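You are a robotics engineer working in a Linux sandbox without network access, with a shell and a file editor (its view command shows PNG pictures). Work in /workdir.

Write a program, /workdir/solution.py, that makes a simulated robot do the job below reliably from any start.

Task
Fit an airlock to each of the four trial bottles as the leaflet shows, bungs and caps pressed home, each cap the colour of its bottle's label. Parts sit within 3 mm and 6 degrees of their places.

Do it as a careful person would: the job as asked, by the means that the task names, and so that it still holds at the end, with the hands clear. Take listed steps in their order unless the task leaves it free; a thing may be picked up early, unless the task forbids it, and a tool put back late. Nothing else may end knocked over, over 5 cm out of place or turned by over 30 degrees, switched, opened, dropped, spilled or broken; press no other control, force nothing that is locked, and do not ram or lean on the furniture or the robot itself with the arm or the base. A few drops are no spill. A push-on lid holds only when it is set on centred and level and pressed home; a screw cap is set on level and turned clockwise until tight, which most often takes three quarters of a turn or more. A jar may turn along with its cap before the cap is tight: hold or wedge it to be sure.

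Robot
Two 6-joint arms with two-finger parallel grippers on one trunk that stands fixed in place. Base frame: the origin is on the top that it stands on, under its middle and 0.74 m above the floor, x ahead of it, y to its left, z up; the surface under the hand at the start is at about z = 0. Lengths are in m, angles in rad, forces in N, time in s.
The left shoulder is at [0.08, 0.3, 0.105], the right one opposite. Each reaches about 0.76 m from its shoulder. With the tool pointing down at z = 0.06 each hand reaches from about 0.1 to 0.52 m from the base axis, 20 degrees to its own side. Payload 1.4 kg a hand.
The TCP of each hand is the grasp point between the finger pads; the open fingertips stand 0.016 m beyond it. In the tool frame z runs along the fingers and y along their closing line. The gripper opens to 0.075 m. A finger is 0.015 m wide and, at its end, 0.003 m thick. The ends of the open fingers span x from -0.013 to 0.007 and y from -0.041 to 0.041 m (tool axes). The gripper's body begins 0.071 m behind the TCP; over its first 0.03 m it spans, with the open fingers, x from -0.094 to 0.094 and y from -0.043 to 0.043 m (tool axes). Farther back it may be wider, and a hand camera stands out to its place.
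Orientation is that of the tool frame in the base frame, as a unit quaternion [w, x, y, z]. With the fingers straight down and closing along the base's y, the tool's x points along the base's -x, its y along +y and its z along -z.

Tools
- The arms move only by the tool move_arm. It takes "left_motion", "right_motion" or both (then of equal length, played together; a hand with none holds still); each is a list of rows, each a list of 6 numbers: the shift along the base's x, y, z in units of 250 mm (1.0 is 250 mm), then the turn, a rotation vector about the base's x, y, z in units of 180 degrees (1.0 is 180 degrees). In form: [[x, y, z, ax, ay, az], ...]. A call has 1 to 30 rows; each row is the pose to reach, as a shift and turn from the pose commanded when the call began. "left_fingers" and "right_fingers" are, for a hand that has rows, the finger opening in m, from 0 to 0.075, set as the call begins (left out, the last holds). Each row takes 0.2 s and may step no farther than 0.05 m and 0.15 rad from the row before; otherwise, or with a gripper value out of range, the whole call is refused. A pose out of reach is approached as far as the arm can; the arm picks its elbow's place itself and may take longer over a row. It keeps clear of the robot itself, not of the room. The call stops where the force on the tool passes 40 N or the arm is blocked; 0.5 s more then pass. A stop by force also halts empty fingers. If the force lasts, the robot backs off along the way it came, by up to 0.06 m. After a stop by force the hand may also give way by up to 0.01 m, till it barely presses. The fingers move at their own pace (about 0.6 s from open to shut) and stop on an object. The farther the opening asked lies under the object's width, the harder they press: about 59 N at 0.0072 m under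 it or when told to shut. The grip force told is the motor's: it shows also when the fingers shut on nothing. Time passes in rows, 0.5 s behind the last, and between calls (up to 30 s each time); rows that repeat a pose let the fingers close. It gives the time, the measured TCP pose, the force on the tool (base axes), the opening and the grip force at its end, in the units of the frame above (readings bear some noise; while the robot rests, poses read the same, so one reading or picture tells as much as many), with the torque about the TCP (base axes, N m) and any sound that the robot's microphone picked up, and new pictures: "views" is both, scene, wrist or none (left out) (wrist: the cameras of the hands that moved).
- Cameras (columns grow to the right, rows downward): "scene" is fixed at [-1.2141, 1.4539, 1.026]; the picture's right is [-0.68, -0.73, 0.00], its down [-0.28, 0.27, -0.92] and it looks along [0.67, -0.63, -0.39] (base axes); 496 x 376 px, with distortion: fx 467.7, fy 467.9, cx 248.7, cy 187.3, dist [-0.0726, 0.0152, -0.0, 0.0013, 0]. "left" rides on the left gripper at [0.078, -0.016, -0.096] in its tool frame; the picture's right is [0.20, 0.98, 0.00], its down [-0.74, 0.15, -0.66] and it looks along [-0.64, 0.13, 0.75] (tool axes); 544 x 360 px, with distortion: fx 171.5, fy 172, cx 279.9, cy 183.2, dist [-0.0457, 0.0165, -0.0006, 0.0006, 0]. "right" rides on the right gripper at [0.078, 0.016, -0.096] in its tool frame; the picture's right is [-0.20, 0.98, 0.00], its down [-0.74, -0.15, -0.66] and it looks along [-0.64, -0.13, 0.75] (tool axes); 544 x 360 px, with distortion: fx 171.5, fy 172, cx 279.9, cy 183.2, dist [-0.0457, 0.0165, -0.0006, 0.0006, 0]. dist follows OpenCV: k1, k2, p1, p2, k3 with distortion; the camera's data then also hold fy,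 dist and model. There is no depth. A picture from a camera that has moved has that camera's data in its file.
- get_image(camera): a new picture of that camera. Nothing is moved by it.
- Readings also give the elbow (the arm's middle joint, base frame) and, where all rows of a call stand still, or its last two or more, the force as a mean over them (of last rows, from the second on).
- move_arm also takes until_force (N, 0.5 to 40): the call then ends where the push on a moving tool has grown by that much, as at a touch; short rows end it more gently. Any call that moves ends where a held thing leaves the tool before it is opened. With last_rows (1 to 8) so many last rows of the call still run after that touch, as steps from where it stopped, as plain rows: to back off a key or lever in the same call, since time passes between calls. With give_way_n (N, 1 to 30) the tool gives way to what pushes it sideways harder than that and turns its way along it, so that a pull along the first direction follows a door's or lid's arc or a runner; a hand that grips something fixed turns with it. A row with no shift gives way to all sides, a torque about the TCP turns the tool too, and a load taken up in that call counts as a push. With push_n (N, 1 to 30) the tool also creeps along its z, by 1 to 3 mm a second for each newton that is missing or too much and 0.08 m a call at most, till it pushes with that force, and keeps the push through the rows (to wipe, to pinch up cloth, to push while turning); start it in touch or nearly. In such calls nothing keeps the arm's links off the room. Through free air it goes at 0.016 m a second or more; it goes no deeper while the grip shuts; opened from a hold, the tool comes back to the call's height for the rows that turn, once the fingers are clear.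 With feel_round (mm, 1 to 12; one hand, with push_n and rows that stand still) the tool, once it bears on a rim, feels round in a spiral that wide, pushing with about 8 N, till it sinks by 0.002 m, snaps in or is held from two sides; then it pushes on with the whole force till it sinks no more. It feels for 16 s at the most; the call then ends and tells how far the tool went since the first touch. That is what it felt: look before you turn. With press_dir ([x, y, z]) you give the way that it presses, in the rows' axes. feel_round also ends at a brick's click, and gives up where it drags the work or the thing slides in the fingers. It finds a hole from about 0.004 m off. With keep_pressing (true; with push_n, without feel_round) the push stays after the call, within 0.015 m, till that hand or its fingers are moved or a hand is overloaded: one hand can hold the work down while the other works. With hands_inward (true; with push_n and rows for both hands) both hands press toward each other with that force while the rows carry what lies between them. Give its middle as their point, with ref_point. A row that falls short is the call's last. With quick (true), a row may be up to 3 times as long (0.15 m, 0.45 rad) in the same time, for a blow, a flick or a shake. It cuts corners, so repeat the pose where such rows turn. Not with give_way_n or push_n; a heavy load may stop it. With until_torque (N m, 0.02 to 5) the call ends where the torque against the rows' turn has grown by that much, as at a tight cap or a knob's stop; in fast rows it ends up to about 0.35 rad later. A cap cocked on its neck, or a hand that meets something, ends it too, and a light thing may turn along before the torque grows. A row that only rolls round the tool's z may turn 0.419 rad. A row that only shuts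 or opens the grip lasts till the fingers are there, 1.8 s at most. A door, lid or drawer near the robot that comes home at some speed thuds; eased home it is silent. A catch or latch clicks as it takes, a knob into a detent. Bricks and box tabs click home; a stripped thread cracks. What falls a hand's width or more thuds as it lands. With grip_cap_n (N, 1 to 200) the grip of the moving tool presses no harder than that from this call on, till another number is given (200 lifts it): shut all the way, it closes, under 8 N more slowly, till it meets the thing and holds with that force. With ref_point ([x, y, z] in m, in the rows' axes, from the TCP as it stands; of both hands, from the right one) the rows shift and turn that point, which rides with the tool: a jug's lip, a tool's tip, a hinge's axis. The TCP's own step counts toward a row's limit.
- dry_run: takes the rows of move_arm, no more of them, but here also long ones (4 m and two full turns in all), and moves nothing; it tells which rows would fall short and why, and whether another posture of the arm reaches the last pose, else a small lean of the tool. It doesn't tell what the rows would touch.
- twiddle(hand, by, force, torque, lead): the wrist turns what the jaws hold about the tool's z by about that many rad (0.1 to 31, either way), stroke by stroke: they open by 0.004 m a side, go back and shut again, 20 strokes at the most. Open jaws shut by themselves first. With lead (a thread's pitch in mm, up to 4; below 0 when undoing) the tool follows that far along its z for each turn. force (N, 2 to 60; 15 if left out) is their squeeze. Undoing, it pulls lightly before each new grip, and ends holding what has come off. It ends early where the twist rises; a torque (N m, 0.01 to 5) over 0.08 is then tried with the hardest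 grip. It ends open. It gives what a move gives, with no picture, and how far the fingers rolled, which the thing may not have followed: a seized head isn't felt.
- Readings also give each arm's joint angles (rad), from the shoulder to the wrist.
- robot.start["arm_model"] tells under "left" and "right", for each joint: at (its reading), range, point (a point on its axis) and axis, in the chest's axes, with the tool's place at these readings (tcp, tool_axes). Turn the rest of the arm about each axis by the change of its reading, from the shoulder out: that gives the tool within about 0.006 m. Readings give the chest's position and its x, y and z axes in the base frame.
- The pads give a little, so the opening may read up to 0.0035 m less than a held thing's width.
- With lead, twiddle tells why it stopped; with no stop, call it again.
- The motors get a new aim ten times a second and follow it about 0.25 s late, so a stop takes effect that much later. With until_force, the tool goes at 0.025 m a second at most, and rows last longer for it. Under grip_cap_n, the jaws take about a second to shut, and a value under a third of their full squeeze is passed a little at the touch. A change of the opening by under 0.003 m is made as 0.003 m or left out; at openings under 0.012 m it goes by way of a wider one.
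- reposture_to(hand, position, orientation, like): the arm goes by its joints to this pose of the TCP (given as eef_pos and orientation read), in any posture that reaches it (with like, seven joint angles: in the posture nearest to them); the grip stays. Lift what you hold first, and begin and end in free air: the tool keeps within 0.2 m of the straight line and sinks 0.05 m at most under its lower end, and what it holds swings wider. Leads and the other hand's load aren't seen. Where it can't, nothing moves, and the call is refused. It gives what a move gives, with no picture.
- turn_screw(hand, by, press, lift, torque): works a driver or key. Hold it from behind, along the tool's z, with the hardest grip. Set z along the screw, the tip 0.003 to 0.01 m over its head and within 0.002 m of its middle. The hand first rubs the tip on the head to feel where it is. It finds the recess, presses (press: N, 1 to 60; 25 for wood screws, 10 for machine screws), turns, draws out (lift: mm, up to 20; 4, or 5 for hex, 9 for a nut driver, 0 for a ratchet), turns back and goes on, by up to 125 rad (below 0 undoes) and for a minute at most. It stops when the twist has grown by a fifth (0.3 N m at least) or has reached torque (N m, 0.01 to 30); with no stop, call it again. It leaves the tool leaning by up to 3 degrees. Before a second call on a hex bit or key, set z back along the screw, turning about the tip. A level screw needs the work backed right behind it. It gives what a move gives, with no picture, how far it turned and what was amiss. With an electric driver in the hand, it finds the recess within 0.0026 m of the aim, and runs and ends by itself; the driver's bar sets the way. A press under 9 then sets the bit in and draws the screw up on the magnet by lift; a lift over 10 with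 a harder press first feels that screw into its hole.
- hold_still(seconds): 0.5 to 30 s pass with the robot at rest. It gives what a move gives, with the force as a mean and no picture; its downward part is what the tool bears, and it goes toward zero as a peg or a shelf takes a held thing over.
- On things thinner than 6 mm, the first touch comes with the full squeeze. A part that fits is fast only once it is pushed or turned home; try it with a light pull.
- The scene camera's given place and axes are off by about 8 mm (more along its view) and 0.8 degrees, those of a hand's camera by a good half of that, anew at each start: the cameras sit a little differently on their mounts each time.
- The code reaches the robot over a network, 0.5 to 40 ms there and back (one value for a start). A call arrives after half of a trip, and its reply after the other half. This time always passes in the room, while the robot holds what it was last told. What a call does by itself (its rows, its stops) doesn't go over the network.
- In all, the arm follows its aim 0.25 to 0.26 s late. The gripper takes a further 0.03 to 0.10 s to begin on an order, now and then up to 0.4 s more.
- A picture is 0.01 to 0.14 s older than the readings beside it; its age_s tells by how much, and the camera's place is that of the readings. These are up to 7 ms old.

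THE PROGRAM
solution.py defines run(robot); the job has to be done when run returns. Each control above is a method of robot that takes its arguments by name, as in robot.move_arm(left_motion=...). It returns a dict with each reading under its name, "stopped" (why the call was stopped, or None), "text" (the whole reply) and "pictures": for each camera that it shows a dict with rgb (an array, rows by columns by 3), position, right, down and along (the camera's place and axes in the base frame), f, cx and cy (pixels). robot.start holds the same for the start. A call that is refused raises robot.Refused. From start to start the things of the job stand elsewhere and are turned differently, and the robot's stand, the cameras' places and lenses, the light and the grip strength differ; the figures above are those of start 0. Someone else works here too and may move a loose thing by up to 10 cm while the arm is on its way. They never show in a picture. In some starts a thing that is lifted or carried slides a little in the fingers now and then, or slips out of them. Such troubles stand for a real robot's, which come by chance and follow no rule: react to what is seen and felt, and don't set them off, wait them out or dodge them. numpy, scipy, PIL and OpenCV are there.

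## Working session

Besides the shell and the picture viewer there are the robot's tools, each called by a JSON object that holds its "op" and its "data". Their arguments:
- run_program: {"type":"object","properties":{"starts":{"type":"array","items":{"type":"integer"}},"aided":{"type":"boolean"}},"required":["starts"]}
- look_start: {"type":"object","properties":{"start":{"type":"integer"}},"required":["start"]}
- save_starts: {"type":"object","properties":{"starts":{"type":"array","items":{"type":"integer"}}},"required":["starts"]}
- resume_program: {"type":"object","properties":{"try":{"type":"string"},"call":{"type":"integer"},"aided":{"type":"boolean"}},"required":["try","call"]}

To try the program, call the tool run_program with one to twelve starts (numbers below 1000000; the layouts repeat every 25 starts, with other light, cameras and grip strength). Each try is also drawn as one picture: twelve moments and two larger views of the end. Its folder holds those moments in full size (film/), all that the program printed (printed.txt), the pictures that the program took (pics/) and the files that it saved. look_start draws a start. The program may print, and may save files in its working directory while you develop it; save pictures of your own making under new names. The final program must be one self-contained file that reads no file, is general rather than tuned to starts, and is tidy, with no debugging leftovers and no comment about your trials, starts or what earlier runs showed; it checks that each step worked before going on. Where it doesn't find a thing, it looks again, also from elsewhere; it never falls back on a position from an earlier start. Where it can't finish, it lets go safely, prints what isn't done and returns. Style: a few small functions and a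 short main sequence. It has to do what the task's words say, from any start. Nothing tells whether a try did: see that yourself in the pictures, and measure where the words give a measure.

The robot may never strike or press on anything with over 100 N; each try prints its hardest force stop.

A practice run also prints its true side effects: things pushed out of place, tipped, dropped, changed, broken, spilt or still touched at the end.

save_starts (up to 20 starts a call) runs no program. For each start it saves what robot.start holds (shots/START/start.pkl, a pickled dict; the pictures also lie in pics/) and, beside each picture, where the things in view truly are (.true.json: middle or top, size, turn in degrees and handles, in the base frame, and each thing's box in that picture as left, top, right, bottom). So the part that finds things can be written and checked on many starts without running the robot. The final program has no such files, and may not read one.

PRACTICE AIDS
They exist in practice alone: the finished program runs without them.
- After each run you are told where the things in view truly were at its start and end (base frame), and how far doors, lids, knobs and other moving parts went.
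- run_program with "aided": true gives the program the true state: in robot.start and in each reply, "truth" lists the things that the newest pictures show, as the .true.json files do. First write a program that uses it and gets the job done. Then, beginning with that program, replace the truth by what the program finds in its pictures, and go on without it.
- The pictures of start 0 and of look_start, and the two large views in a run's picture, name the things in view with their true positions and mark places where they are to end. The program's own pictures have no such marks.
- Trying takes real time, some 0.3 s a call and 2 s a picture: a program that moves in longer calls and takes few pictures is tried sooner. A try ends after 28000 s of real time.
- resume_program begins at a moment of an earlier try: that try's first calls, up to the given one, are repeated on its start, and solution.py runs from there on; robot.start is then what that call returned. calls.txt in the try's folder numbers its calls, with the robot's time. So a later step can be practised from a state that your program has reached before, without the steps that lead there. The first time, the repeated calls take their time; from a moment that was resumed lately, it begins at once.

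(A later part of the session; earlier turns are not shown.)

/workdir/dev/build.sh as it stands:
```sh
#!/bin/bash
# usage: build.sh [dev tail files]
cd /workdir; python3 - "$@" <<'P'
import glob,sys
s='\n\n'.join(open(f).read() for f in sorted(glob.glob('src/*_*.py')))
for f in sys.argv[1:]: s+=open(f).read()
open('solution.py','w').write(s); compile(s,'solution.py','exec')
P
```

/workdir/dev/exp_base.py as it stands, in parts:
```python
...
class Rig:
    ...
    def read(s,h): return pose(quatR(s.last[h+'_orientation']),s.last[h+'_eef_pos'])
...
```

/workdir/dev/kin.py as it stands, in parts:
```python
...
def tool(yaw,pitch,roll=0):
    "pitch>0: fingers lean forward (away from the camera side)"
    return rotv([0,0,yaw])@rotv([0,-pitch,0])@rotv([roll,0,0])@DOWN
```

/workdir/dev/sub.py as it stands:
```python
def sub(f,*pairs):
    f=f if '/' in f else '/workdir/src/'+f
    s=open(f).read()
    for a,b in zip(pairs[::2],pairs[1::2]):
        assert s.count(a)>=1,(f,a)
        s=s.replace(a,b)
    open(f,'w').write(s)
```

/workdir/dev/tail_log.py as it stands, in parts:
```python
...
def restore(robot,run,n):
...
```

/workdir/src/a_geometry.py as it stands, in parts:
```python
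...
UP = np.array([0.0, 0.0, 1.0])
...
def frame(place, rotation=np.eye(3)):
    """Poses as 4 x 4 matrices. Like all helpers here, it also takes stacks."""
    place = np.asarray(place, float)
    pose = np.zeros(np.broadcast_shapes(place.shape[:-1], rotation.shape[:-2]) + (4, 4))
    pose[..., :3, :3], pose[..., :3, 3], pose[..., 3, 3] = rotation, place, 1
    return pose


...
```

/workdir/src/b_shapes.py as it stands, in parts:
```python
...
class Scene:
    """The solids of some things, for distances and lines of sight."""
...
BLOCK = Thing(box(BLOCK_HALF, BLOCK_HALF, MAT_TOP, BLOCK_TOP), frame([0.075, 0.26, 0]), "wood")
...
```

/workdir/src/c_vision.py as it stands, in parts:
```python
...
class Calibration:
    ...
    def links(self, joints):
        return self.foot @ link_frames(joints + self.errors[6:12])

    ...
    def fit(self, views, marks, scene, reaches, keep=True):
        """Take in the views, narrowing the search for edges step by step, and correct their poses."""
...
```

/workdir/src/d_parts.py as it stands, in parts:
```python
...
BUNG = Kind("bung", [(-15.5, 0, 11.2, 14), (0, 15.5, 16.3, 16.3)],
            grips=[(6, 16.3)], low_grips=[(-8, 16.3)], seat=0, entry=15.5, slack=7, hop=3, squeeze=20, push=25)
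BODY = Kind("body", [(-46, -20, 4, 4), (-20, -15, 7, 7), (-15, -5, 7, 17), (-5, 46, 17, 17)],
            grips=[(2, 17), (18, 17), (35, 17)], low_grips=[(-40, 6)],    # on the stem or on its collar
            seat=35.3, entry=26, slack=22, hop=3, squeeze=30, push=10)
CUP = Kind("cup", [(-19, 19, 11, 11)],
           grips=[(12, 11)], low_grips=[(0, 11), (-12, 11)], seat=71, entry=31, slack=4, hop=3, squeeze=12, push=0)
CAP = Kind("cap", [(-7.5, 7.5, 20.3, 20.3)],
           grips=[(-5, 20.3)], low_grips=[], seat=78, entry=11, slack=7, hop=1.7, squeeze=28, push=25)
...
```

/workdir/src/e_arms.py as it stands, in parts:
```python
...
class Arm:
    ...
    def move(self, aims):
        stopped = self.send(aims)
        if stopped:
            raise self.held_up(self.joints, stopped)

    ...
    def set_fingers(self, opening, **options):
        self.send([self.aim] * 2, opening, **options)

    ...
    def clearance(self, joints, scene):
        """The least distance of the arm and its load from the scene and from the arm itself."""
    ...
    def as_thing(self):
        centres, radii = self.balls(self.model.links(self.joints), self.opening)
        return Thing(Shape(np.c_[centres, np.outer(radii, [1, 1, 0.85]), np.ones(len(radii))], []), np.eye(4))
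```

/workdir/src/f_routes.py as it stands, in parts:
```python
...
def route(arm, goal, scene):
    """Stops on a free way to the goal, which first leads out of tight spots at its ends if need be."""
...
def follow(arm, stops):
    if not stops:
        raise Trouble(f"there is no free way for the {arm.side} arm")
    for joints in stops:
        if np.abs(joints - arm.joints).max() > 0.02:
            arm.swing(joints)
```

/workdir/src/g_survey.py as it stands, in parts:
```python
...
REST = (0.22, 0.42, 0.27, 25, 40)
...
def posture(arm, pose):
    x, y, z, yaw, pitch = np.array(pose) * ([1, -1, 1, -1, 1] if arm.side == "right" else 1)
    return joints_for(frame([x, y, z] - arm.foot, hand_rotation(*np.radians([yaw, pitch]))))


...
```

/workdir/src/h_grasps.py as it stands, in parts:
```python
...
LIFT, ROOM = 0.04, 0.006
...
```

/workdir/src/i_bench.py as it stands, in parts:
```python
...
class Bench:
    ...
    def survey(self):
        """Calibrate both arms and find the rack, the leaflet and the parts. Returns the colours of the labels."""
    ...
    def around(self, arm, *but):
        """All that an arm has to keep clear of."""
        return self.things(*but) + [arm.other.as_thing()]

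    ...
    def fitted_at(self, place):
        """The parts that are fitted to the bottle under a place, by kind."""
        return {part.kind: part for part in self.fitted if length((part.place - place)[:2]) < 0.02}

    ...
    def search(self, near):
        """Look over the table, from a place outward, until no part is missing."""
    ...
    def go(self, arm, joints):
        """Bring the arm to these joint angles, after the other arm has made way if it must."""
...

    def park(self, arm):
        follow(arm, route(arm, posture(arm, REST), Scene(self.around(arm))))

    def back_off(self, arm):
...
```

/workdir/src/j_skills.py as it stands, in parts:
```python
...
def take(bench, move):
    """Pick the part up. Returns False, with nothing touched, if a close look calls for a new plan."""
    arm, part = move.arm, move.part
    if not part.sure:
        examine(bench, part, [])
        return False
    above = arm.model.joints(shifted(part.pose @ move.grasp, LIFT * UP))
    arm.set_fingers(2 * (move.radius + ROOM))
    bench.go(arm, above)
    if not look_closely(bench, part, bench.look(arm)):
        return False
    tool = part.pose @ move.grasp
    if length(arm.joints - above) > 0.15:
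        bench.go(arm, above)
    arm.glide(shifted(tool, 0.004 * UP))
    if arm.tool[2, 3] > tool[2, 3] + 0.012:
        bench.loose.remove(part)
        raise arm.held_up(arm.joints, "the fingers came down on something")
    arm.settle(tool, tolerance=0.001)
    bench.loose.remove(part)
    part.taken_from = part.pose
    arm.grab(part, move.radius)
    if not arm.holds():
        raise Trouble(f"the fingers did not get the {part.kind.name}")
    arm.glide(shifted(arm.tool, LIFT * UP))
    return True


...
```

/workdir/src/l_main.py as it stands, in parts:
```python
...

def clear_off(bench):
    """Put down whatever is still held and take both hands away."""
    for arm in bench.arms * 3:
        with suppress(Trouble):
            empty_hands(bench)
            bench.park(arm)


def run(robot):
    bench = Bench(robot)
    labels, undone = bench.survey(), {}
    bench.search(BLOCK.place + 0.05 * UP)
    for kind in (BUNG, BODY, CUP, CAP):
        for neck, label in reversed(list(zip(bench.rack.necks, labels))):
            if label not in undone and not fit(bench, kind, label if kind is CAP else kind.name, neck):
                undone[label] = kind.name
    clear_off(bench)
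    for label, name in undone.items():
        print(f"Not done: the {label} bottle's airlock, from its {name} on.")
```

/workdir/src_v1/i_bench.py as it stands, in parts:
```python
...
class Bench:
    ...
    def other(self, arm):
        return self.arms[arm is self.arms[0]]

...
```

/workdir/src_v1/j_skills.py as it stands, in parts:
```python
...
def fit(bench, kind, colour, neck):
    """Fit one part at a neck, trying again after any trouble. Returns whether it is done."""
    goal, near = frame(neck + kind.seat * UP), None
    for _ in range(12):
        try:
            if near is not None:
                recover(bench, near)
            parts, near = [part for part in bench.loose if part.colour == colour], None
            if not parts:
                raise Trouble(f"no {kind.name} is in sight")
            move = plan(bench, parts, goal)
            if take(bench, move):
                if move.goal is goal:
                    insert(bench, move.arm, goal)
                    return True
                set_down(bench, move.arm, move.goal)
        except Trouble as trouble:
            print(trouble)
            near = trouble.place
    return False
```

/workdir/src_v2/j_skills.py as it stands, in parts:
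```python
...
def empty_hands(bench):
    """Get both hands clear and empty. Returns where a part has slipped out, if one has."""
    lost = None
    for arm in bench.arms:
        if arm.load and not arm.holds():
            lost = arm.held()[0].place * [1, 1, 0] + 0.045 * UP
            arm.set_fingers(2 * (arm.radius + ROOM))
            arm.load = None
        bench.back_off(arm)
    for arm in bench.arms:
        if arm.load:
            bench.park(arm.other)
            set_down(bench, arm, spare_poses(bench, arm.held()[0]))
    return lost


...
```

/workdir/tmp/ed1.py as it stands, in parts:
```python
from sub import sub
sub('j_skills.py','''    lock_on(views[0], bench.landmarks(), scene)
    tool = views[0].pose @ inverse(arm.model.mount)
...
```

```bash
cd /workdir && sed -n 45,125p runs/073_start807/trace.txt | grep -v "no free way" | cut -c1-170; sed -n 188,212p runs/073_start807/calls.txt; cat src/f_routes.py; sed -n 55,85p src/e_arms.py
```

```text
c166 t323   close True 0.72 err [-50.7   4.    0.3] tilt 72.0/74 true [  6. 345.  24.]
c170 t331   grab w 29.3 g 17
c175 t345   view right 0.33 [-211.4  -79.5  107.6] dq 1.7
c179 t351   hand 2 1.29/1.31 [-0.3  0.9  0.   0.7] err [-49.9   0.9   1.1] tilt 2.0/2 true [-10. 118. 171.]
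c183 t358   slide True [-0.2 -0.   1.8]/1 [-0.5  0.   1.6]/-0
c186 t362   press True snap 10:144/10 15:142/13 0:145/-1
c189 t365 FIT bung True
c189 t365 plan left body [111.3 224.8  55. ] tilt 0 pitch 35 merit 0.97 goal
c193 t372   close True 0.53 err [-48.7  -0.5  -0.9] tilt 0.2/0 true [160. 225.  56.]
c196 t378   grab w 33.2 g 28
c202 t390   view right 0.54 [-139.   -88.9  102.9] dq 1.9
c202 t390   view right 0.56 [-155.1  -48.1  132.7] dq 1.5
c202 t390   view right 0.61 [-131.9  -48.7  109.4] dq 1.6
c203 t404 FIT body False
c203 t404 plan left body [-149.9  365.    26. ] tilt 90 pitch -50 merit 0.91 goal
c205 t437 TROUBLE the left arm was held up: the body has slipped
c206 t438   view left 0.91 [-65.4 144.8 175.8] dq 1.0
c208 t442   view right 0.81 [-157.4  -74.2  196.3] dq 1.5
c211 t446   missing 2 ['body']
c211 t446   view left 0.93 [-104.    87.4  161.3] dq 0.4
c213 t451   missing 3 ['body']
c213 t451   view right 0.90 [ -87.5 -124.   176.9] dq 1.0
c216 t458   missing 4 ['body']
c216 t458   view right 0.89 [-133.7  -63.4  163.3] dq 1.2
c219 t465   missing 5 ['body']
c219 t465   view left 0.86 [  5.3 154.9 165.7] dq 1.3
c222 t472   missing 6 ['body']
c222 t472   view left 0.00 [-153.6   47.5  176.7] dq 0.9
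c222 t472   view left 0.00 [-136.7   58.3  169.7] dq 0.9
c222 t472   view left 0.00 [-144.5   51.6  172.5] dq 1.0
c222 t472   view right 0.00 [-133.4  -92.7  185.1] dq 2.2
c222 t472   view right 0.00 [-108.  -101.   170.1] dq 2.3
c222 t472   view right 0.00 [-111.7  -78.4  149.7] dq 2.2
c222 t472   missing 6 ['body']
c222 t472   view right 0.80 [-137.2  -35.5  175.4] dq 1.7
c225 t483   missing 7 ['body']
c225 t483   view left 0.63 [-54.2  81.  179.3] dq 1.4
c228 t492   missing 8 ['body']
c228 t492   view right 0.86 [-104.4   92.9  158.7] dq 1.7
c230 t499   missing 9 ['body']
c230 t499   view right 0.73 [-51.4 125.9 157.7] dq 1.4
c232 t504   missing 10 ['body']
c232 t504   view left 0.90 [-128.8  -72.1  165.6] dq 1.2
c234 t511   missing 11 ['body']
c234 t511   view left 0.89 [101.8 -89.  148.4] dq 1.2
c236 t518   missing 12 ['body']
c236 t518 plan left body [-149.9  365.    26. ] tilt 90 pitch -50 merit 0.91 goal
c239 t526   close True 0.46 err [-51.    1.1  -0.1] tilt 90.2/90 true [-99. 364.  26.]
c242 t532   grab w 32.3 g 27
c247 t548   view right 0.53 [ -38.4 -160.8  124.8] dq 1.9
c250 t552   hand 2 1.27/1.25 [ 0.4  0.1 -1.1  0.2] err [-49.8  -0.6   1. ] tilt 2.1/1 true [-10. -39. 219.]
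c256 t563   slide True [ 0.2  0.4 12.5]/-0 [-0.3  0.4  5.3]/1
c258 t567   press True  10:178/9 0:182/0
c261 t572   view left 0.90 [-16.5 127.8 141.3] dq 1.0
c264 t576   confirm 0.56
c264 t576 FIT body True
c264 t576 plan left body [ 65.8 353.2  25.8] tilt 90 pitch 90 merit 0.75 goal
c269 t588   close True 0.58 err [-50.1   1.1  -0. ] tilt 90.2/90 true [116. 352.  26.]
c273 t596   grab w 32.6 g 28
c277 t606   view right 0.53 [ -83.6 -175.4  155.4] dq 0.7
188 364.0 s move_arm
189 365.1 s move_arm
190 367.7 s move_arm
191 369.4 s move_arm
192 371.7 s move_arm
193 371.7 s get_image
194 373.9 s move_arm
195 375.4 s move_arm
196 377.9 s move_arm
197 379.6 s move_arm
198 382.9 s move_arm
199 385.1 s move_arm
200 386.6 s move_arm
201 388.1 s move_arm
202 389.6 s move_arm
203 403.7 s move_arm
204 434.8 s move_arm
205 437.4 s move_arm
206 438.3 s move_arm
207 441.6 s move_arm
208 441.6 s get_image
209 444.2 s move_arm
210 446.4 s move_arm
211 446.4 s get_image
212 450.9 s move_arm
# ---------------------------------------------------------------------------- routes


def free_lines(arm, starts, ends, scene, margins):
    """Which straight lines in joint space keep their distance; it may be less at their two ends."""
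    starts, ends = np.broadcast_arrays(starts, ends)
    span = np.abs(ends - starts) @ [0.45, 0.45, 0.35, 0.25, 0.18, 0.12]
    share = np.linspace(0, 1, int(span.max() / 0.025) + 3)
    along = span[:, None] * share
    needed = np.minimum(margins[0] + 0.08 * along, margins[1] + 0.08 * (span[:, None] - along)).clip(None, 0.018)
    joints = starts[:, None] + share[:, None] * (ends - starts)[:, None]
    slack = joint_slack(joints)
    within = slack >= np.minimum(slack[:, :1], slack[:, -1:]).clip(None, 0.1) - 0.05
    return (within & (arm.clearance(joints, scene) >= needed)).all(1)


def connect(arm, start, goal, scene):
    """Joint angles to pass from start to goal, found among random stops in between; none if the way is barred."""
    first, last = arm.clearance(np.array([start, goal]), scene) - 0.002
    if free_lines(arm, start[None], goal, scene, (first, last))[0]:
        return [goal]
    for spread in (0.2, 0.35, 0.6, 0.25, 0.45, 0.8):
        stops = start + RANDOM.uniform(0, 1, (300, 1)) * (goal - start) + RANDOM.normal(0, spread, (300, 6))
        stops = stops.clip(JOINT_LOW + 0.12, JOINT_HIGH - 0.12)
        stops = stops[(arm.clearance(stops, scene) > 0.025) & (joint_slack(stops) > 0.11)]
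        stops = stops[np.argsort(length(stops - start) + length(stops - goal))[:60]]
        if not len(stops):
            continue
        early = free_lines(arm, start, stops, scene, (first, 1))
        late = free_lines(arm, stops, goal, scene, (1, last))
        if (early & late).any():
            return [stops[np.argmax(early & late)], goal]
        for stop in stops[early][:8] if late.any() else []:
            joined = free_lines(arm, stop, stops[late][:12], scene, (1, 1))
            if joined.any():
                return [stop, stops[late][np.argmax(joined)], goal]
    return []


def way_out(arm, joints, scene):
    """The nearest roomy joint angles that a free line from these leads to."""
    stops = joints + RANDOM.normal(0, 1, (3000, 6)) * RANDOM.uniform(0.05, 0.3, (3000, 1))
    stops = stops[np.argsort(length(stops - joints) - 40 * arm.clearance(stops, scene))[:300]]
    free = free_lines(arm, joints, stops, scene, (arm.clearance(joints, scene) - 0.002, 1))
    return stops[free.argmax()] if free.any() else joints


def route(arm, goal, scene):
    """Stops on a free way to the goal, which first leads out of tight spots at its ends if need be."""
    if stops := connect(arm, arm.joints, goal, scene):
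        return stops
    start, end = way_out(arm, arm.joints, scene), way_out(arm, goal, scene)
    stops = connect(arm, start, end, scene)
    return stops and [start, *stops, goal]


def follow(arm, stops):
    if not stops:
        raise Trouble(f"there is no free way for the {arm.side} arm")
    for joints in stops:
        if np.abs(joints - arm.joints).max() > 0.02:
            arm.swing(joints)
        self.aim = self.reading
        picture = robot.start["pictures"][side]
        axes = Rotation.from_matrix(np.transpose([picture[k] for k in ("right", "down", "along")])).as_matrix()
        self.model = Calibration(frame(self.foot), inverse(self.reading) @ frame(picture["position"] - self.foot, axes))

    def take(self, reply):
        rotation = Rotation.from_quat(np.roll(reply[self.side + "_orientation"], -1)).as_matrix()
        self.reading = frame(np.array(reply[self.side + "_eef_pos"]) - self.foot, rotation)
        motors, self.opening = joints_for(self.reading), reply[self.side + "_gripper_width"]
        self.joints = self.joints.clip(motors - BACKLASH, motors + BACKLASH)

    @property
    def tool(self):
        return self.model.tool(self.joints)

    def send(self, aims, fingers=None, **options):
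        """Play aims, given as the arm would read them. Returns why it stopped, if it did."""
        if fingers is not None:
            options[self.side + "_fingers"] = float(np.clip(fingers, 0, WIDE_OPEN))
        for first in range(0, len(aims), 30):
            path = np.array([self.aim, *aims[first:first + 30]])
            rows = step_between(self.aim, path[1:]) / np.repeat([0.25, np.pi], 3)
            try:
                reply = self.robot.move_arm(**{self.side + "_motion": rows.tolist()}, **options)
            except self.robot.Refused as refusal:
                return str(refusal)
            self.take(reply)
            self.other.take(reply)
            self.aim, self.heard = path[-1], self.heard + str(reply.get("heard", ""))
            if reply["stopped"]:
                self.aim = self.reading
```

```bash
cd /workdir && export PYTHONPATH=dev:$PYTHONPATH && cat > tmp/dead.py <<'E'
from lib import *
exec(open('dev/tail_log.py').read())
for cp in (189,203):
    B,_=restore(None,'073_start807',cp); L,R=B.arms
    for a in B.arms:
        print(cp,a.side,'tool',a.tool[:3,3]*1000,'q',a.joints,'elbow/wrist',a.model.links(a.joints)[[2,3,4],:3,3].ravel()*1000,'clear of other',a.clearance(a.joints,Scene([a.other.as_thing()]))*1000)
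        t=time.time(); r=route(a,posture(a,REST),Scene(B.around(a))); print('   route to rest',len(r),round(time.time()-t,1))
E
(ulimit -v 3000000; timeout 300 python3 tmp/dead.py); cat src/g_survey.py | head -40
```

```text
189 left tool [-60.3 120.4 194.4] q [-0.3 -0.3  1.8  1.2  0.5  1. ] elbow/wrist [-318.6  259.9  348.7  -95.1  175.1  429.5  -72.9  167.9  359.3] clear of other 29.999999999999993
   route to rest 1 0.0
189 right tool [-144.    31.9  226.5] q [ 1.3 -0.2  2.   0.5  0.5  1.5] elbow/wrist [-320.2 -377.4  361.  -242.7 -137.6  372.5 -224.   -80.9  328.8] clear of other 28.849519566898675
   route to rest 1 0.0
203 left tool [ -61.3 -118.2  252.8] q [-0.9  0.4  0.9  1.2  0.4  0.5] elbow/wrist [-204.6  146.8  338.7  -83.8  -26.1  477.   -61.1  -56.3  413.3] clear of other 19.13810250671712
   route to rest 1 0.0
203 right tool [-144.4   31.7  226.5] q [ 1.3 -0.2  2.   0.5  0.5  1.5] elbow/wrist [-320.3 -378.   360.9 -243.  -138.2  372.2 -224.4  -81.3  328.6] clear of other 22.186299817567654
   route to rest 0 4.4
# ---------------------------------------------------------------------------- the first look round

# Poses of the left hand (x, y, z in the base frame, yaw and pitch in degrees); the right hand mirrors them.
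SURVEY = [(0.46, 0.36, 0.19, 20, 20), (0.37, 0.33, 0.16, 120, -20), (0.44, 0.17, 0.19, 100, -25),
          (0.39, 0.18, 0.19, -40, 40), (0.35, 0.32, 0.16, -110, -30), (0.32, 0.39, 0.15, -80, -30),
          (0.16, 0.14, 0.20, -80, 35), (0.17, 0.15, 0.18, -10, 20), (0.25, 0.30, 0.17, -30, 15),
          (0.18, 0.40, 0.15, 20, 10)]
REST = (0.22, 0.42, 0.27, 25, 40)
UNSEEN = [Thing(box(1, 1, -0.2, 0.1), np.eye(4)),                                            # table and parts
          Thing(box(0.2, 1, 0, 1, x=0.78) + box(1, 0.2, 0, 1, y=-0.73), np.eye(4)),           # walls
          Thing(box(0.07, 0.25, 0, 0.15) + box(0.07, 0.29, 0, 0.13), frame([0.27, 0, 0]))]    # bottles and rack


def posture(arm, pose):
    x, y, z, yaw, pitch = np.array(pose) * ([1, -1, 1, -1, 1] if arm.side == "right" else 1)
    return joints_for(frame([x, y, z] - arm.foot, hand_rotation(*np.radians([yaw, pitch]))))


def look_round(arm):
    """Pictures from all survey poses, on ways that are safe wherever the board lies."""
    scene, views = Scene(UNSEEN), []
    with suppress(Trouble):
        arm.swing(joints_for(nudged(arm.reading, [0, 0, 0.05, 0, -0.15, 0])), fingers=WIDE_OPEN)
    for pose in [*SURVEY, REST]:
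        with suppress(Trouble):
            follow(arm, route(arm, posture(arm, pose), scene))
        views.append(arm.look())
    return views


def slide_on_board(marks, views, scene, reach, pivot):
    """The level nudge that brings the marks onto their edges, judged in each view against the board's edges."""
    weight, pull, level = np.diag(np.repeat([0.02, 0.1], 3) ** -2), np.zeros(6), np.eye(6)[[0, 1, 5]]
    for view in views:
        own, board = (softened(*edge_evidence(view, things, scene, reach, pivot), PLAY / 2)
                      for things in (marks, BOARD))
        camera_share = own[0] @ np.linalg.inv(own[0] + board[0] + np.diag((STRAY * min(reach / 10, 1)) ** -2))
        weight, pull = weight + own[0] - camera_share @ own[0], pull + own[1] - camera_share @ (own[1] + board[1])
    return np.linalg.solve(level @ weight @ level.T, level @ pull) @ level
```

```bash
cd /workdir && python3 - <<'E'
import glob,re
for r in sorted(glob.glob('runs/073_*')):
    T=open(r+'/trace.txt').read().splitlines(); i=max(k for k,l in enumerate(T) if 'FIT cup' in l); s=''
    for l in T[i+1:]:
        if 'FORCED' in l: s+='F'
        elif 'slide False' in l: s+='x'
        elif 'slide True' in l: s+='o'
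        elif 'OFFSET' in l: s+=' '+re.sub(r'\s+',',',l.split('OFFSET ')[1].split(' true')[0].replace('[ ','['))+' '
        elif 'FLICK' in l: s+='f'
        elif 'DOWN' in l: s+='d'
        elif 'REGRIP' in l: s+='R'
        elif 'TROUBLE' in l: s+='T'
        elif 'FIT' in l: s+=' | '
    print(r[-3:],s)
E
```

```text
801 Fxd [0.,0.] o | Fxd [-0.2,-0.2] o | Fxd [0.,0.4] xd [0.,0.6] o | Fxd [0.,0.6] o | 
803 Fo | Fo | Fxd [0.6,-0.2] o | Fxd [-0.6,-0.4] o | 
805 Fxd [0.4,0.6] xd [0.2,0.4] o | Fxd [0.2,0.2] xd [0.4,0.4] o | Fxd [0.,0.2] o | Fxd [-0.2,0.,] o | 
807 Fo | Fxd [-0.2,0.2] o | Fxd [-0.4,-0.4] xd [-0.2,-0.4] o | 
811 Fxd [0.,-1.] f [0.2,-0.8] o | Fxd [0.2,0.2] o | Fxd [0.4,-0.2] o | Fxd [0.4,0.2] o | 
813 Fxd [0.,-0.2] o | Fo | Fxd [0.,0.] o | Fxd [0.,-0.4] o | 
814 Fxd [-0.2,0.4] o | Fxd [0.2,0.8] o | Fxd [0.2,-0.8] o | Fxd [-0.2,-1.2] f [-0.2,-0.8] o | 
815 Fxd [-0.2,0.8] o | Fo | Fxd [0.2,0.2] o | Fxd [-0.4,0.8] o | 
816 Fxd [-0.2,-0.6] o | Fxd [-0.4,0.6] o | Fxd [-1.,0.] f [-0.4,-0.2] o | Fxd [0.2,-0.4] o | 
817 Fxd [1.,-0.6] f [0.4,-0.6] o | Fxd [-0.4,-0.6] o | Fxd [-0.4,-1.,] f [-0.4,-0.2] o | Fxd [-0.2,0.,] o | 
820 Fxd [0.,0.] o | Fxd [-0.2,-0.2] o | Fxd [0.,0.2] o | Fxd [0.,0.6] o | 
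821 Fxd [-1.6,2.,] f [0.,1.4] f [1.8,-1.2] f [0.6,-0.4] o | Fxd [-0.2,-0.4] o | Fxd [-0.2,-0.6] o | Fxd [-0.2,0.4] o | 
```

```bash
cd /workdir && export PYTHONPATH=dev:$PYTHONPATH && python3 - <<'E'
from sub import sub
sub('i_bench.py','''    def park(self, arm):
        follow(arm, route(arm, posture(arm, REST), Scene(self.around(arm))))
''','''    def way_to_rest(self, arm):
        return route(arm, posture(arm, REST), Scene(self.around(arm)))

    def park(self, arm):
        """Take the arm to its rest. If its way is barred, the other arm goes first."""
        stops = self.way_to_rest(arm)
        if not stops:
            follow(arm.other, self.way_to_rest(arm.other))
        follow(arm, stops or self.way_to_rest(arm))
''')
sub('j_skills.py','''    arm.set_fingers(2 * (move.radius + ROOM))
    bench.go(arm, above)
    if not look''','''    bench.park(arm.other)
    arm.set_fingers(2 * (move.radius + ROOM))
    bench.go(arm, above)
    if not look''')
sub('l_main.py','''    goal, near = frame(neck + kind.seat * UP), None
''','''    goal, near = frame(neck + kind.seat * UP), neck if any(arm.load for arm in bench.arms) else None
''','''    labels, undone = bench.survey(), {}
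    bench.search(BLOCK.place + 0.05 * UP)
    for kind in (BUNG, BODY, CUP, CAP):
        for neck, label in reversed(list(zip(bench.rack.necks, labels))):
            if label not in undone and not fit(bench, kind, label if kind is CAP else kind.name, neck):
                undone[label] = kind.name
    clear_off(bench)
    for label, name in undone.items():
        print(f"Not done: the {label} bottle's airlock, from its {name} on.")
''','''    labels = bench.survey()
    bottles = list(zip(labels, bench.rack.necks))[::-1]
    bench.search(BLOCK.place + 0.05 * UP)
    for kind in (BUNG, BODY, CUP, CAP):
        fit_each(bench, kind, fit_each(bench, kind, bottles))
        bottles = [(label, neck) for label, neck in bottles if kind in bench.fitted_at(neck)]
    clear_off(bench)
    for label, neck in zip(labels, bench.rack.necks):
        if lacking := [kind.name for kind in (BUNG, BODY, CUP, CAP) if kind not in bench.fitted_at(neck)]:
            print(f"Not done: the {label} bottle lacks its {', '.join(lacking)}.")
''','''def clear_off(bench):''','''def fit_each(bench, kind, bottles):
    """Fit a part of one kind to each of the bottles. Returns those where it did not work."""
    return [(label, neck) for label, neck in bottles if not fit(bench, kind, label if kind is CAP else kind.name, neck)]


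def clear_off(bench):''')
E
grep -B6 -A7 TROUBLE runs/073_start817/trace.txt | cut -c1-150 | grep -v " view "; echo; grep -B4 -A9 TROUBLE runs/073_start805/trace.txt | cut -c1-150| grep -v " view "; grep -n "def read_labels" -A16 src/d_parts.py src/c_vision.py | cut -d- -f3-
```

```text
c143 t281 plan left body [-137.1  360.6   25.9] tilt 90 pitch -70 merit 0.01 DETOUR [-25. 450.  17.]
c148 t312   close True 0.52 err [-1.1  1.2 -0.1] tilt 90.0/90 true [-138.  359.   26.]
c151 t318   grab w 32.6 g 28
c157 t332   DOWN err [-0. -0. -0.] tilt 90.0/90 true [-25. 450.  17.]
c157 t332 plan left bung [-188.5  276.5   15.3] tilt 72 pitch -90 merit 0.06 DETOUR [-40.  345.   25.3]
c161 t342   close True 0.79 err [-0.7  0.9  0.3] tilt 72.0/74 true [-188.  276.   15.]
c162 t344 TROUBLE the left arm was held up: the arm would meet the robot's body
c163 t345 plan left bung [-188.7  276.9   15.3] tilt 72 pitch -80 merit 0.02 DETOUR [-40.  345.   25.3]
c167 t353   close True 0.79 err [-1.1  1.2  0.3] tilt 72.0/74 true [-188.  276.   15.]
c168 t355 TROUBLE the left arm was held up: the arm would meet the robot's body
c169 t356 plan left body [-82.4 271.3  26. ] tilt 90 pitch 110 merit 0.00 DETOUR [-250.  450.   17.]
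c173 t374   close True 0.65 err [0.5 0.2 0. ] tilt 89.8/90 true [-84. 269.  26.]
c176 t380   grab w 33.0 g 28
c183 t396   DOWN err [-0.  1. -0.] tilt 90.0/90 true [-250.  449.   17.]
c183 t396 plan left bung [-189.1  277.2   15.3] tilt 72 pitch -100 merit 0.04 DETOUR [-40.  345.   25.3]
c188 t413   close True 0.82 err [-0.5  0.5  0.3] tilt 72.0/74 true [-188.  276.   15.]
c191 t420   grab w 27.8 g 16
--
c205 t444   close False 0.71 err [-2.2  0.4  0.3] tilt 72.1/74 true [-29. 344.  24.]
c205 t444 plan left bung [-31.2 344.4  24.3] tilt 72 pitch -35 merit 0.91 goal
c208 t447   close True 0.71 err [-4.6  0.1  0.5] tilt 71.8/74 true [-29. 344.  24.]
c212 t455   grab w 30.7 g 16
c220 t475   hand 2 0.89/0.97 [-1.5 -0.3  1.2 -0.8] err [3.7 3.1 0.5] tilt 11.1/24 true [-62. 121. 168.]
c224 t483 TROUBLE the left arm was held up: stopped in row 3 (left hand): the held thing left the tool; the commanded pose is now the measured one
--
c337 t704   confirm 0.57
c337 t704 FIT body True
c337 t704 plan left body [-250.  450.   17.] tilt 90 pitch 70 merit 0.84 goal
c343 t717 TROUBLE the body is not where it was seen
c347 t721   missing 2 []
c347 t721 plan left body [-221.5  372.    17. ] tilt 90 pitch 60 merit 0.87 goal
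c350 t731   close True 0.66 err [-1.2  0.7 -0.1] tilt 89.9/90 true [-220.  371.   17.]
c353 t737   grab w 32.3 g 27
--
c487 t1005   mouth [-0.2 -0.6] 0.69
c487 t1005   OFFSET [-0.2 -0.6] true [  0.  -1. 197.]
c487 t1005 FIT cup True
c487 t1005 plan right cup [  85.9 -405.    19. ] tilt 0 pitch 45 merit 0.92 goal
c490 t1012   close True 0.62 err [2.2 2.5 0. ] tilt 0.0/0 true [  85. -405.   19.]
c496 t1023   grab w 20.8 g 9
c499 t1032 TROUBLE the right arm was held up: stopped in row 8 (right hand): the held thing left the tool; the commanded pose is now the measured one
c504 t1036   end 0.05 [  93.6 -393.6   19. ] [-0. -0.  1.]
c504 t1036   missing 2 []
c504 t1036 plan right cup [  93.6 -393.6   19. ] tilt 0 pitch 45 merit 0.91 goal

c157 t307 plan left body [110.7 225.6  55. ] tilt 0 pitch 50 merit 0.92 goal
c165 t328   EXAMINE body 0.49 [ 0. -0.  1.] err [ 3.3 -0.9 -1. ] tilt 0.0/0 true [110. 225.  56.]
c165 t328   close True 0.49 err [ 3.3 -0.9 -1. ] tilt 0.0/0 true [110. 225.  56.]
c168 t336 TROUBLE the left arm was held up: the fingers came down on something
c172 t341   missing 2 []
--
c233 t461   confirm 0.26
c233 t461 FIT body True
c233 t461 plan left body [  5.  256.   32.6] tilt 64 pitch 35 merit 0.69 goal
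c241 t482 TROUBLE the body is not where it was seen
c245 t488   missing 2 []
src/d_parts.py:252:def read_labels(necks, views, scene):
    """The colours of the labels on the bottles with these necks."""
    around = np.array([[0.036 * np.cos(t), 0.036 * np.sin(t), -depth]
                       for t in np.arange(0, 2 * np.pi, 0.15) for depth in np.arange(0.05, 0.12, 0.004)])
    shares = np.zeros((len(necks), len(CAP_COLOURS)))
    for (i, neck), view in itertools.product(enumerate(necks), views):
        seen = view.sees(neck + around, scene) & (dot(unit(view.eye - neck - around), around * [1, 1, 0]) > 0.018)
        shares[i] += [pick_pixels(view.likeness(c), view.project(neck + around))[0] @ seen for c in CAP_COLOURS]
    shares = (shares + 1) / (shares + 1).sum(0)
    order = max(itertools.permutations(range(len(necks))), key=lambda order: shares[range(len(necks)), order].sum())
    return [CAP_COLOURS[i] for i in order]
```

```bash
cd /workdir && export PYTHONPATH=dev:$PYTHONPATH && python3 - <<'E'
from sub import sub
sub('l_main.py','''        fit_each(bench, kind, fit_each(bench, kind, bottles))
''','''        failed = fit_each(bench, kind, bottles)
        fit_each(bench, kind, failed)
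''')
E
printf "\nRESUME=('073_start807',203); LIMIT=265; CHECKPOINTS=False\n" > tmp/res.py; dev/build.sh dev/tail_log.py dev/trace.py tmp/res.py; awk 'length>120' src/*.py
```

```text
(no output)
```

{"op": "resume_program", "data": {"try": "073_start807", "call": 203, "aided": true}}

```text
start 807: the program ran to its end; ended at 547 s after 63 calls; force stops 0; side effects: air body0 is still touched; picture: runs/074_start807/film.png
truly, at the start (base frame, m): airlock body middle [0.206, 0.414, 0.026], turned -1.0 degrees; inner cup middle [0.198, -0.063, 0.028], turned 65.0 degrees; airlock body middle [0.421, 0.402, 0.026], turned -47.0 degrees; inner cup middle [0.275, -0.302, 0.028], turned 121.0 degrees; airlock body middle [0.465, 0.275, 0.056], turned -90.0 degrees; inner cup middle [0.407, -0.189, 0.028], turned 139.0 degrees; airlock body middle [0.321, 0.285, 0.026], turned -10.0 degrees; inner cup middle [0.229, -0.185, 0.028], turned -166.0 degrees; bored bung middle [0.259, 0.294, 0.025], turned 163.0 degrees; red airlock cap middle [0.208, -0.127, 0.017], turned -43.0 degrees; bored bung middle [0.281, 0.375, 0.025], turned -109.0 degrees; yellow airlock cap middle [0.41, -0.308, 0.017], turned -179.0 degrees; bored bung middle [0.537, 0.304, 0.015], turned 91.0 degrees; green airlock cap middle [0.511, -0.235, 0.017], turned -25.0 degrees; bored bung middle [0.466, 0.399, 0.025], turned 147.0 degrees; blue airlock cap middle [0.225, -0.233, 0.017], turned -96.0 degrees
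truly, at the end (base frame, m): airlock body middle [0.296, 0.012, 0.218], turned 110.0 degrees; inner cup middle [0.198, -0.063, 0.028], turned 66.0 degrees; airlock body middle [0.421, 0.402, 0.026], turned -47.0 degrees; inner cup middle [0.275, -0.302, 0.028], turned 121.0 degrees; airlock body middle [0.295, -0.07, 0.181], turned 156.0 degrees; inner cup middle [0.407, -0.189, 0.028], turned 140.0 degrees; airlock body middle [0.321, 0.285, 0.026], turned -10.0 degrees; inner cup middle [0.229, -0.185, 0.028], turned -166.0 degrees; bored bung middle [0.295, 0.01, 0.146], turned 119.0 degrees; red airlock cap middle [0.208, -0.127, 0.017], turned -43.0 degrees; bored bung middle [0.295, -0.07, 0.146], turned 107.0 degrees; yellow airlock cap middle [0.41, -0.308, 0.017], turned -179.0 degrees; bored bung middle [0.295, 0.17, 0.146], turned 16.0 degrees; green airlock cap middle [0.511, -0.235, 0.017], turned -25.0 degrees; bored bung middle [0.295, 0.09, 0.146], turned 101.0 degrees; blue airlock cap middle [0.225, -0.233, 0.017], turned -96.0 degrees
(aims)
  File "solution.py", line 857, in send
    reply = self.robot.move_arm(**{self.side + "_motion": rows.tolist()}, **options)
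  File "solution.py", line 1860, in call
    if s.n>LIMIT: raise RuntimeError('call limit')
                  ^^^^^^^^^^^^^^^^^^^^^^^^^^^^^^^^
RuntimeError: call limit

calls 266 time 547 cpu 14 fitted 5
```

```bash
cd /workdir && head -32 runs/074_start807/trace.txt | cut -c1-150
```

```text
c211 t432 plan left body [111.3 224.5  55.1] tilt 0 pitch 35 merit 0.97 goal
c211 t432   view left 0.87 [-93.9   3.8 104.6] dq 1.4
c215 t440   view left 0.67 [-42.5 145.6 171.6] dq 1.7
c218 t444   EXAMINE body 0.51 [-0. -0.  1.] err [-48.3  -2.1  -1. ] tilt 0.2/0 true [161. 224.  56.]
c218 t444 plan left body [112.7 221.9  55. ] tilt 0 pitch 35 merit 0.97 goal
c222 t455   view left 0.79 [-122.3   46.7  145.6] dq 1.6
c225 t460   EXAMINE body 0.50 [ 0. -0.  1.] err [-48.7   2.2  -1. ] tilt 0.0/0 true [161. 224.  56.]
c225 t460   close True 0.50 err [-48.7   2.2  -1. ] tilt 0.0/0 true [161. 224.  56.]
c230 t471   grab w 33.0 g 28
c234 t482   view right 0.49 [-163.7  -29.8  128. ] dq 2.8
c237 t487   hand 2 1.06/1.05 [ 2.4  0.3 -2.4 -1.7] err [-50.5   0.9   0.6] tilt 1.4/1 true [  -9. -117.  213.]
c242 t495   slide True [-0.2 -0.4 11.1]/1 [-0.3 -0.   0.5]/1
c244 t499   press True  10:179/9 0:182/2
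c247 t503   view right 0.90 [-132.5  -23.6  136.6] dq 0.6
c249 t505   confirm 0.35
c249 t505 FIT body True
c249 t505 plan left body [-149.9  365.    26. ] tilt 90 pitch -50 merit 0.91 goal
c254 t520   close True 0.48 err [-51.    0.7  -0.1] tilt 90.2/90 true [-99. 364.  26.]
c258 t527   grab w 32.8 g 28
c263 t543   view right 0.48 [ -72.8 -199.8  131.2] dq 1.4
c266 t547   hand 2 1.43/1.45 [-0.5  0.4 -0.8  0.1] err [-49.6  -0.5   0.8] tilt 2.3/1 true [ -9. -38. 218.]
c266 t547 ~~~~^^^^^^^^^^^^^^^^^^^^^^^^^^^^^^^^^^^
  File "solution.py", line 1909, in g
    r=f(*a,**k)
  File "solution.py", line 1589, in slide_in
    arm.settle(shifted(tool, (kind.entry + 0.004) * UP), arm.tip())
    ~~~~~~~~~~^^^^^^^^^^^^^^^^^^^^^^^^^^^^^^^^^^^^^^^^^^^^^^^^^^^^^
  File "solution.py", line 1909, in g
    r=f(*a,**k)
  File "solution.py", line 920, in settle
    self.move(shifted(aim, np.array([[0.005], [0.005], [0.0025], [0], [0]]) * UP))
    ~~~~~~~~~^^^^^^^^^^^^^^^^^^^^^^^^^^^^^^^^^^^^^^^^^^^^^^^^^^^^^^^^^^^^^^^^^^^^^
```

```bash
cd /workdir && rm -rf src_v13 && cp -r src src_v13 && dev/build.sh dev/tail_log.py dev/trace.py && df -h /workdir | tail -1
```

```text
/dev/vda        252G   17G   65G  20% /
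```

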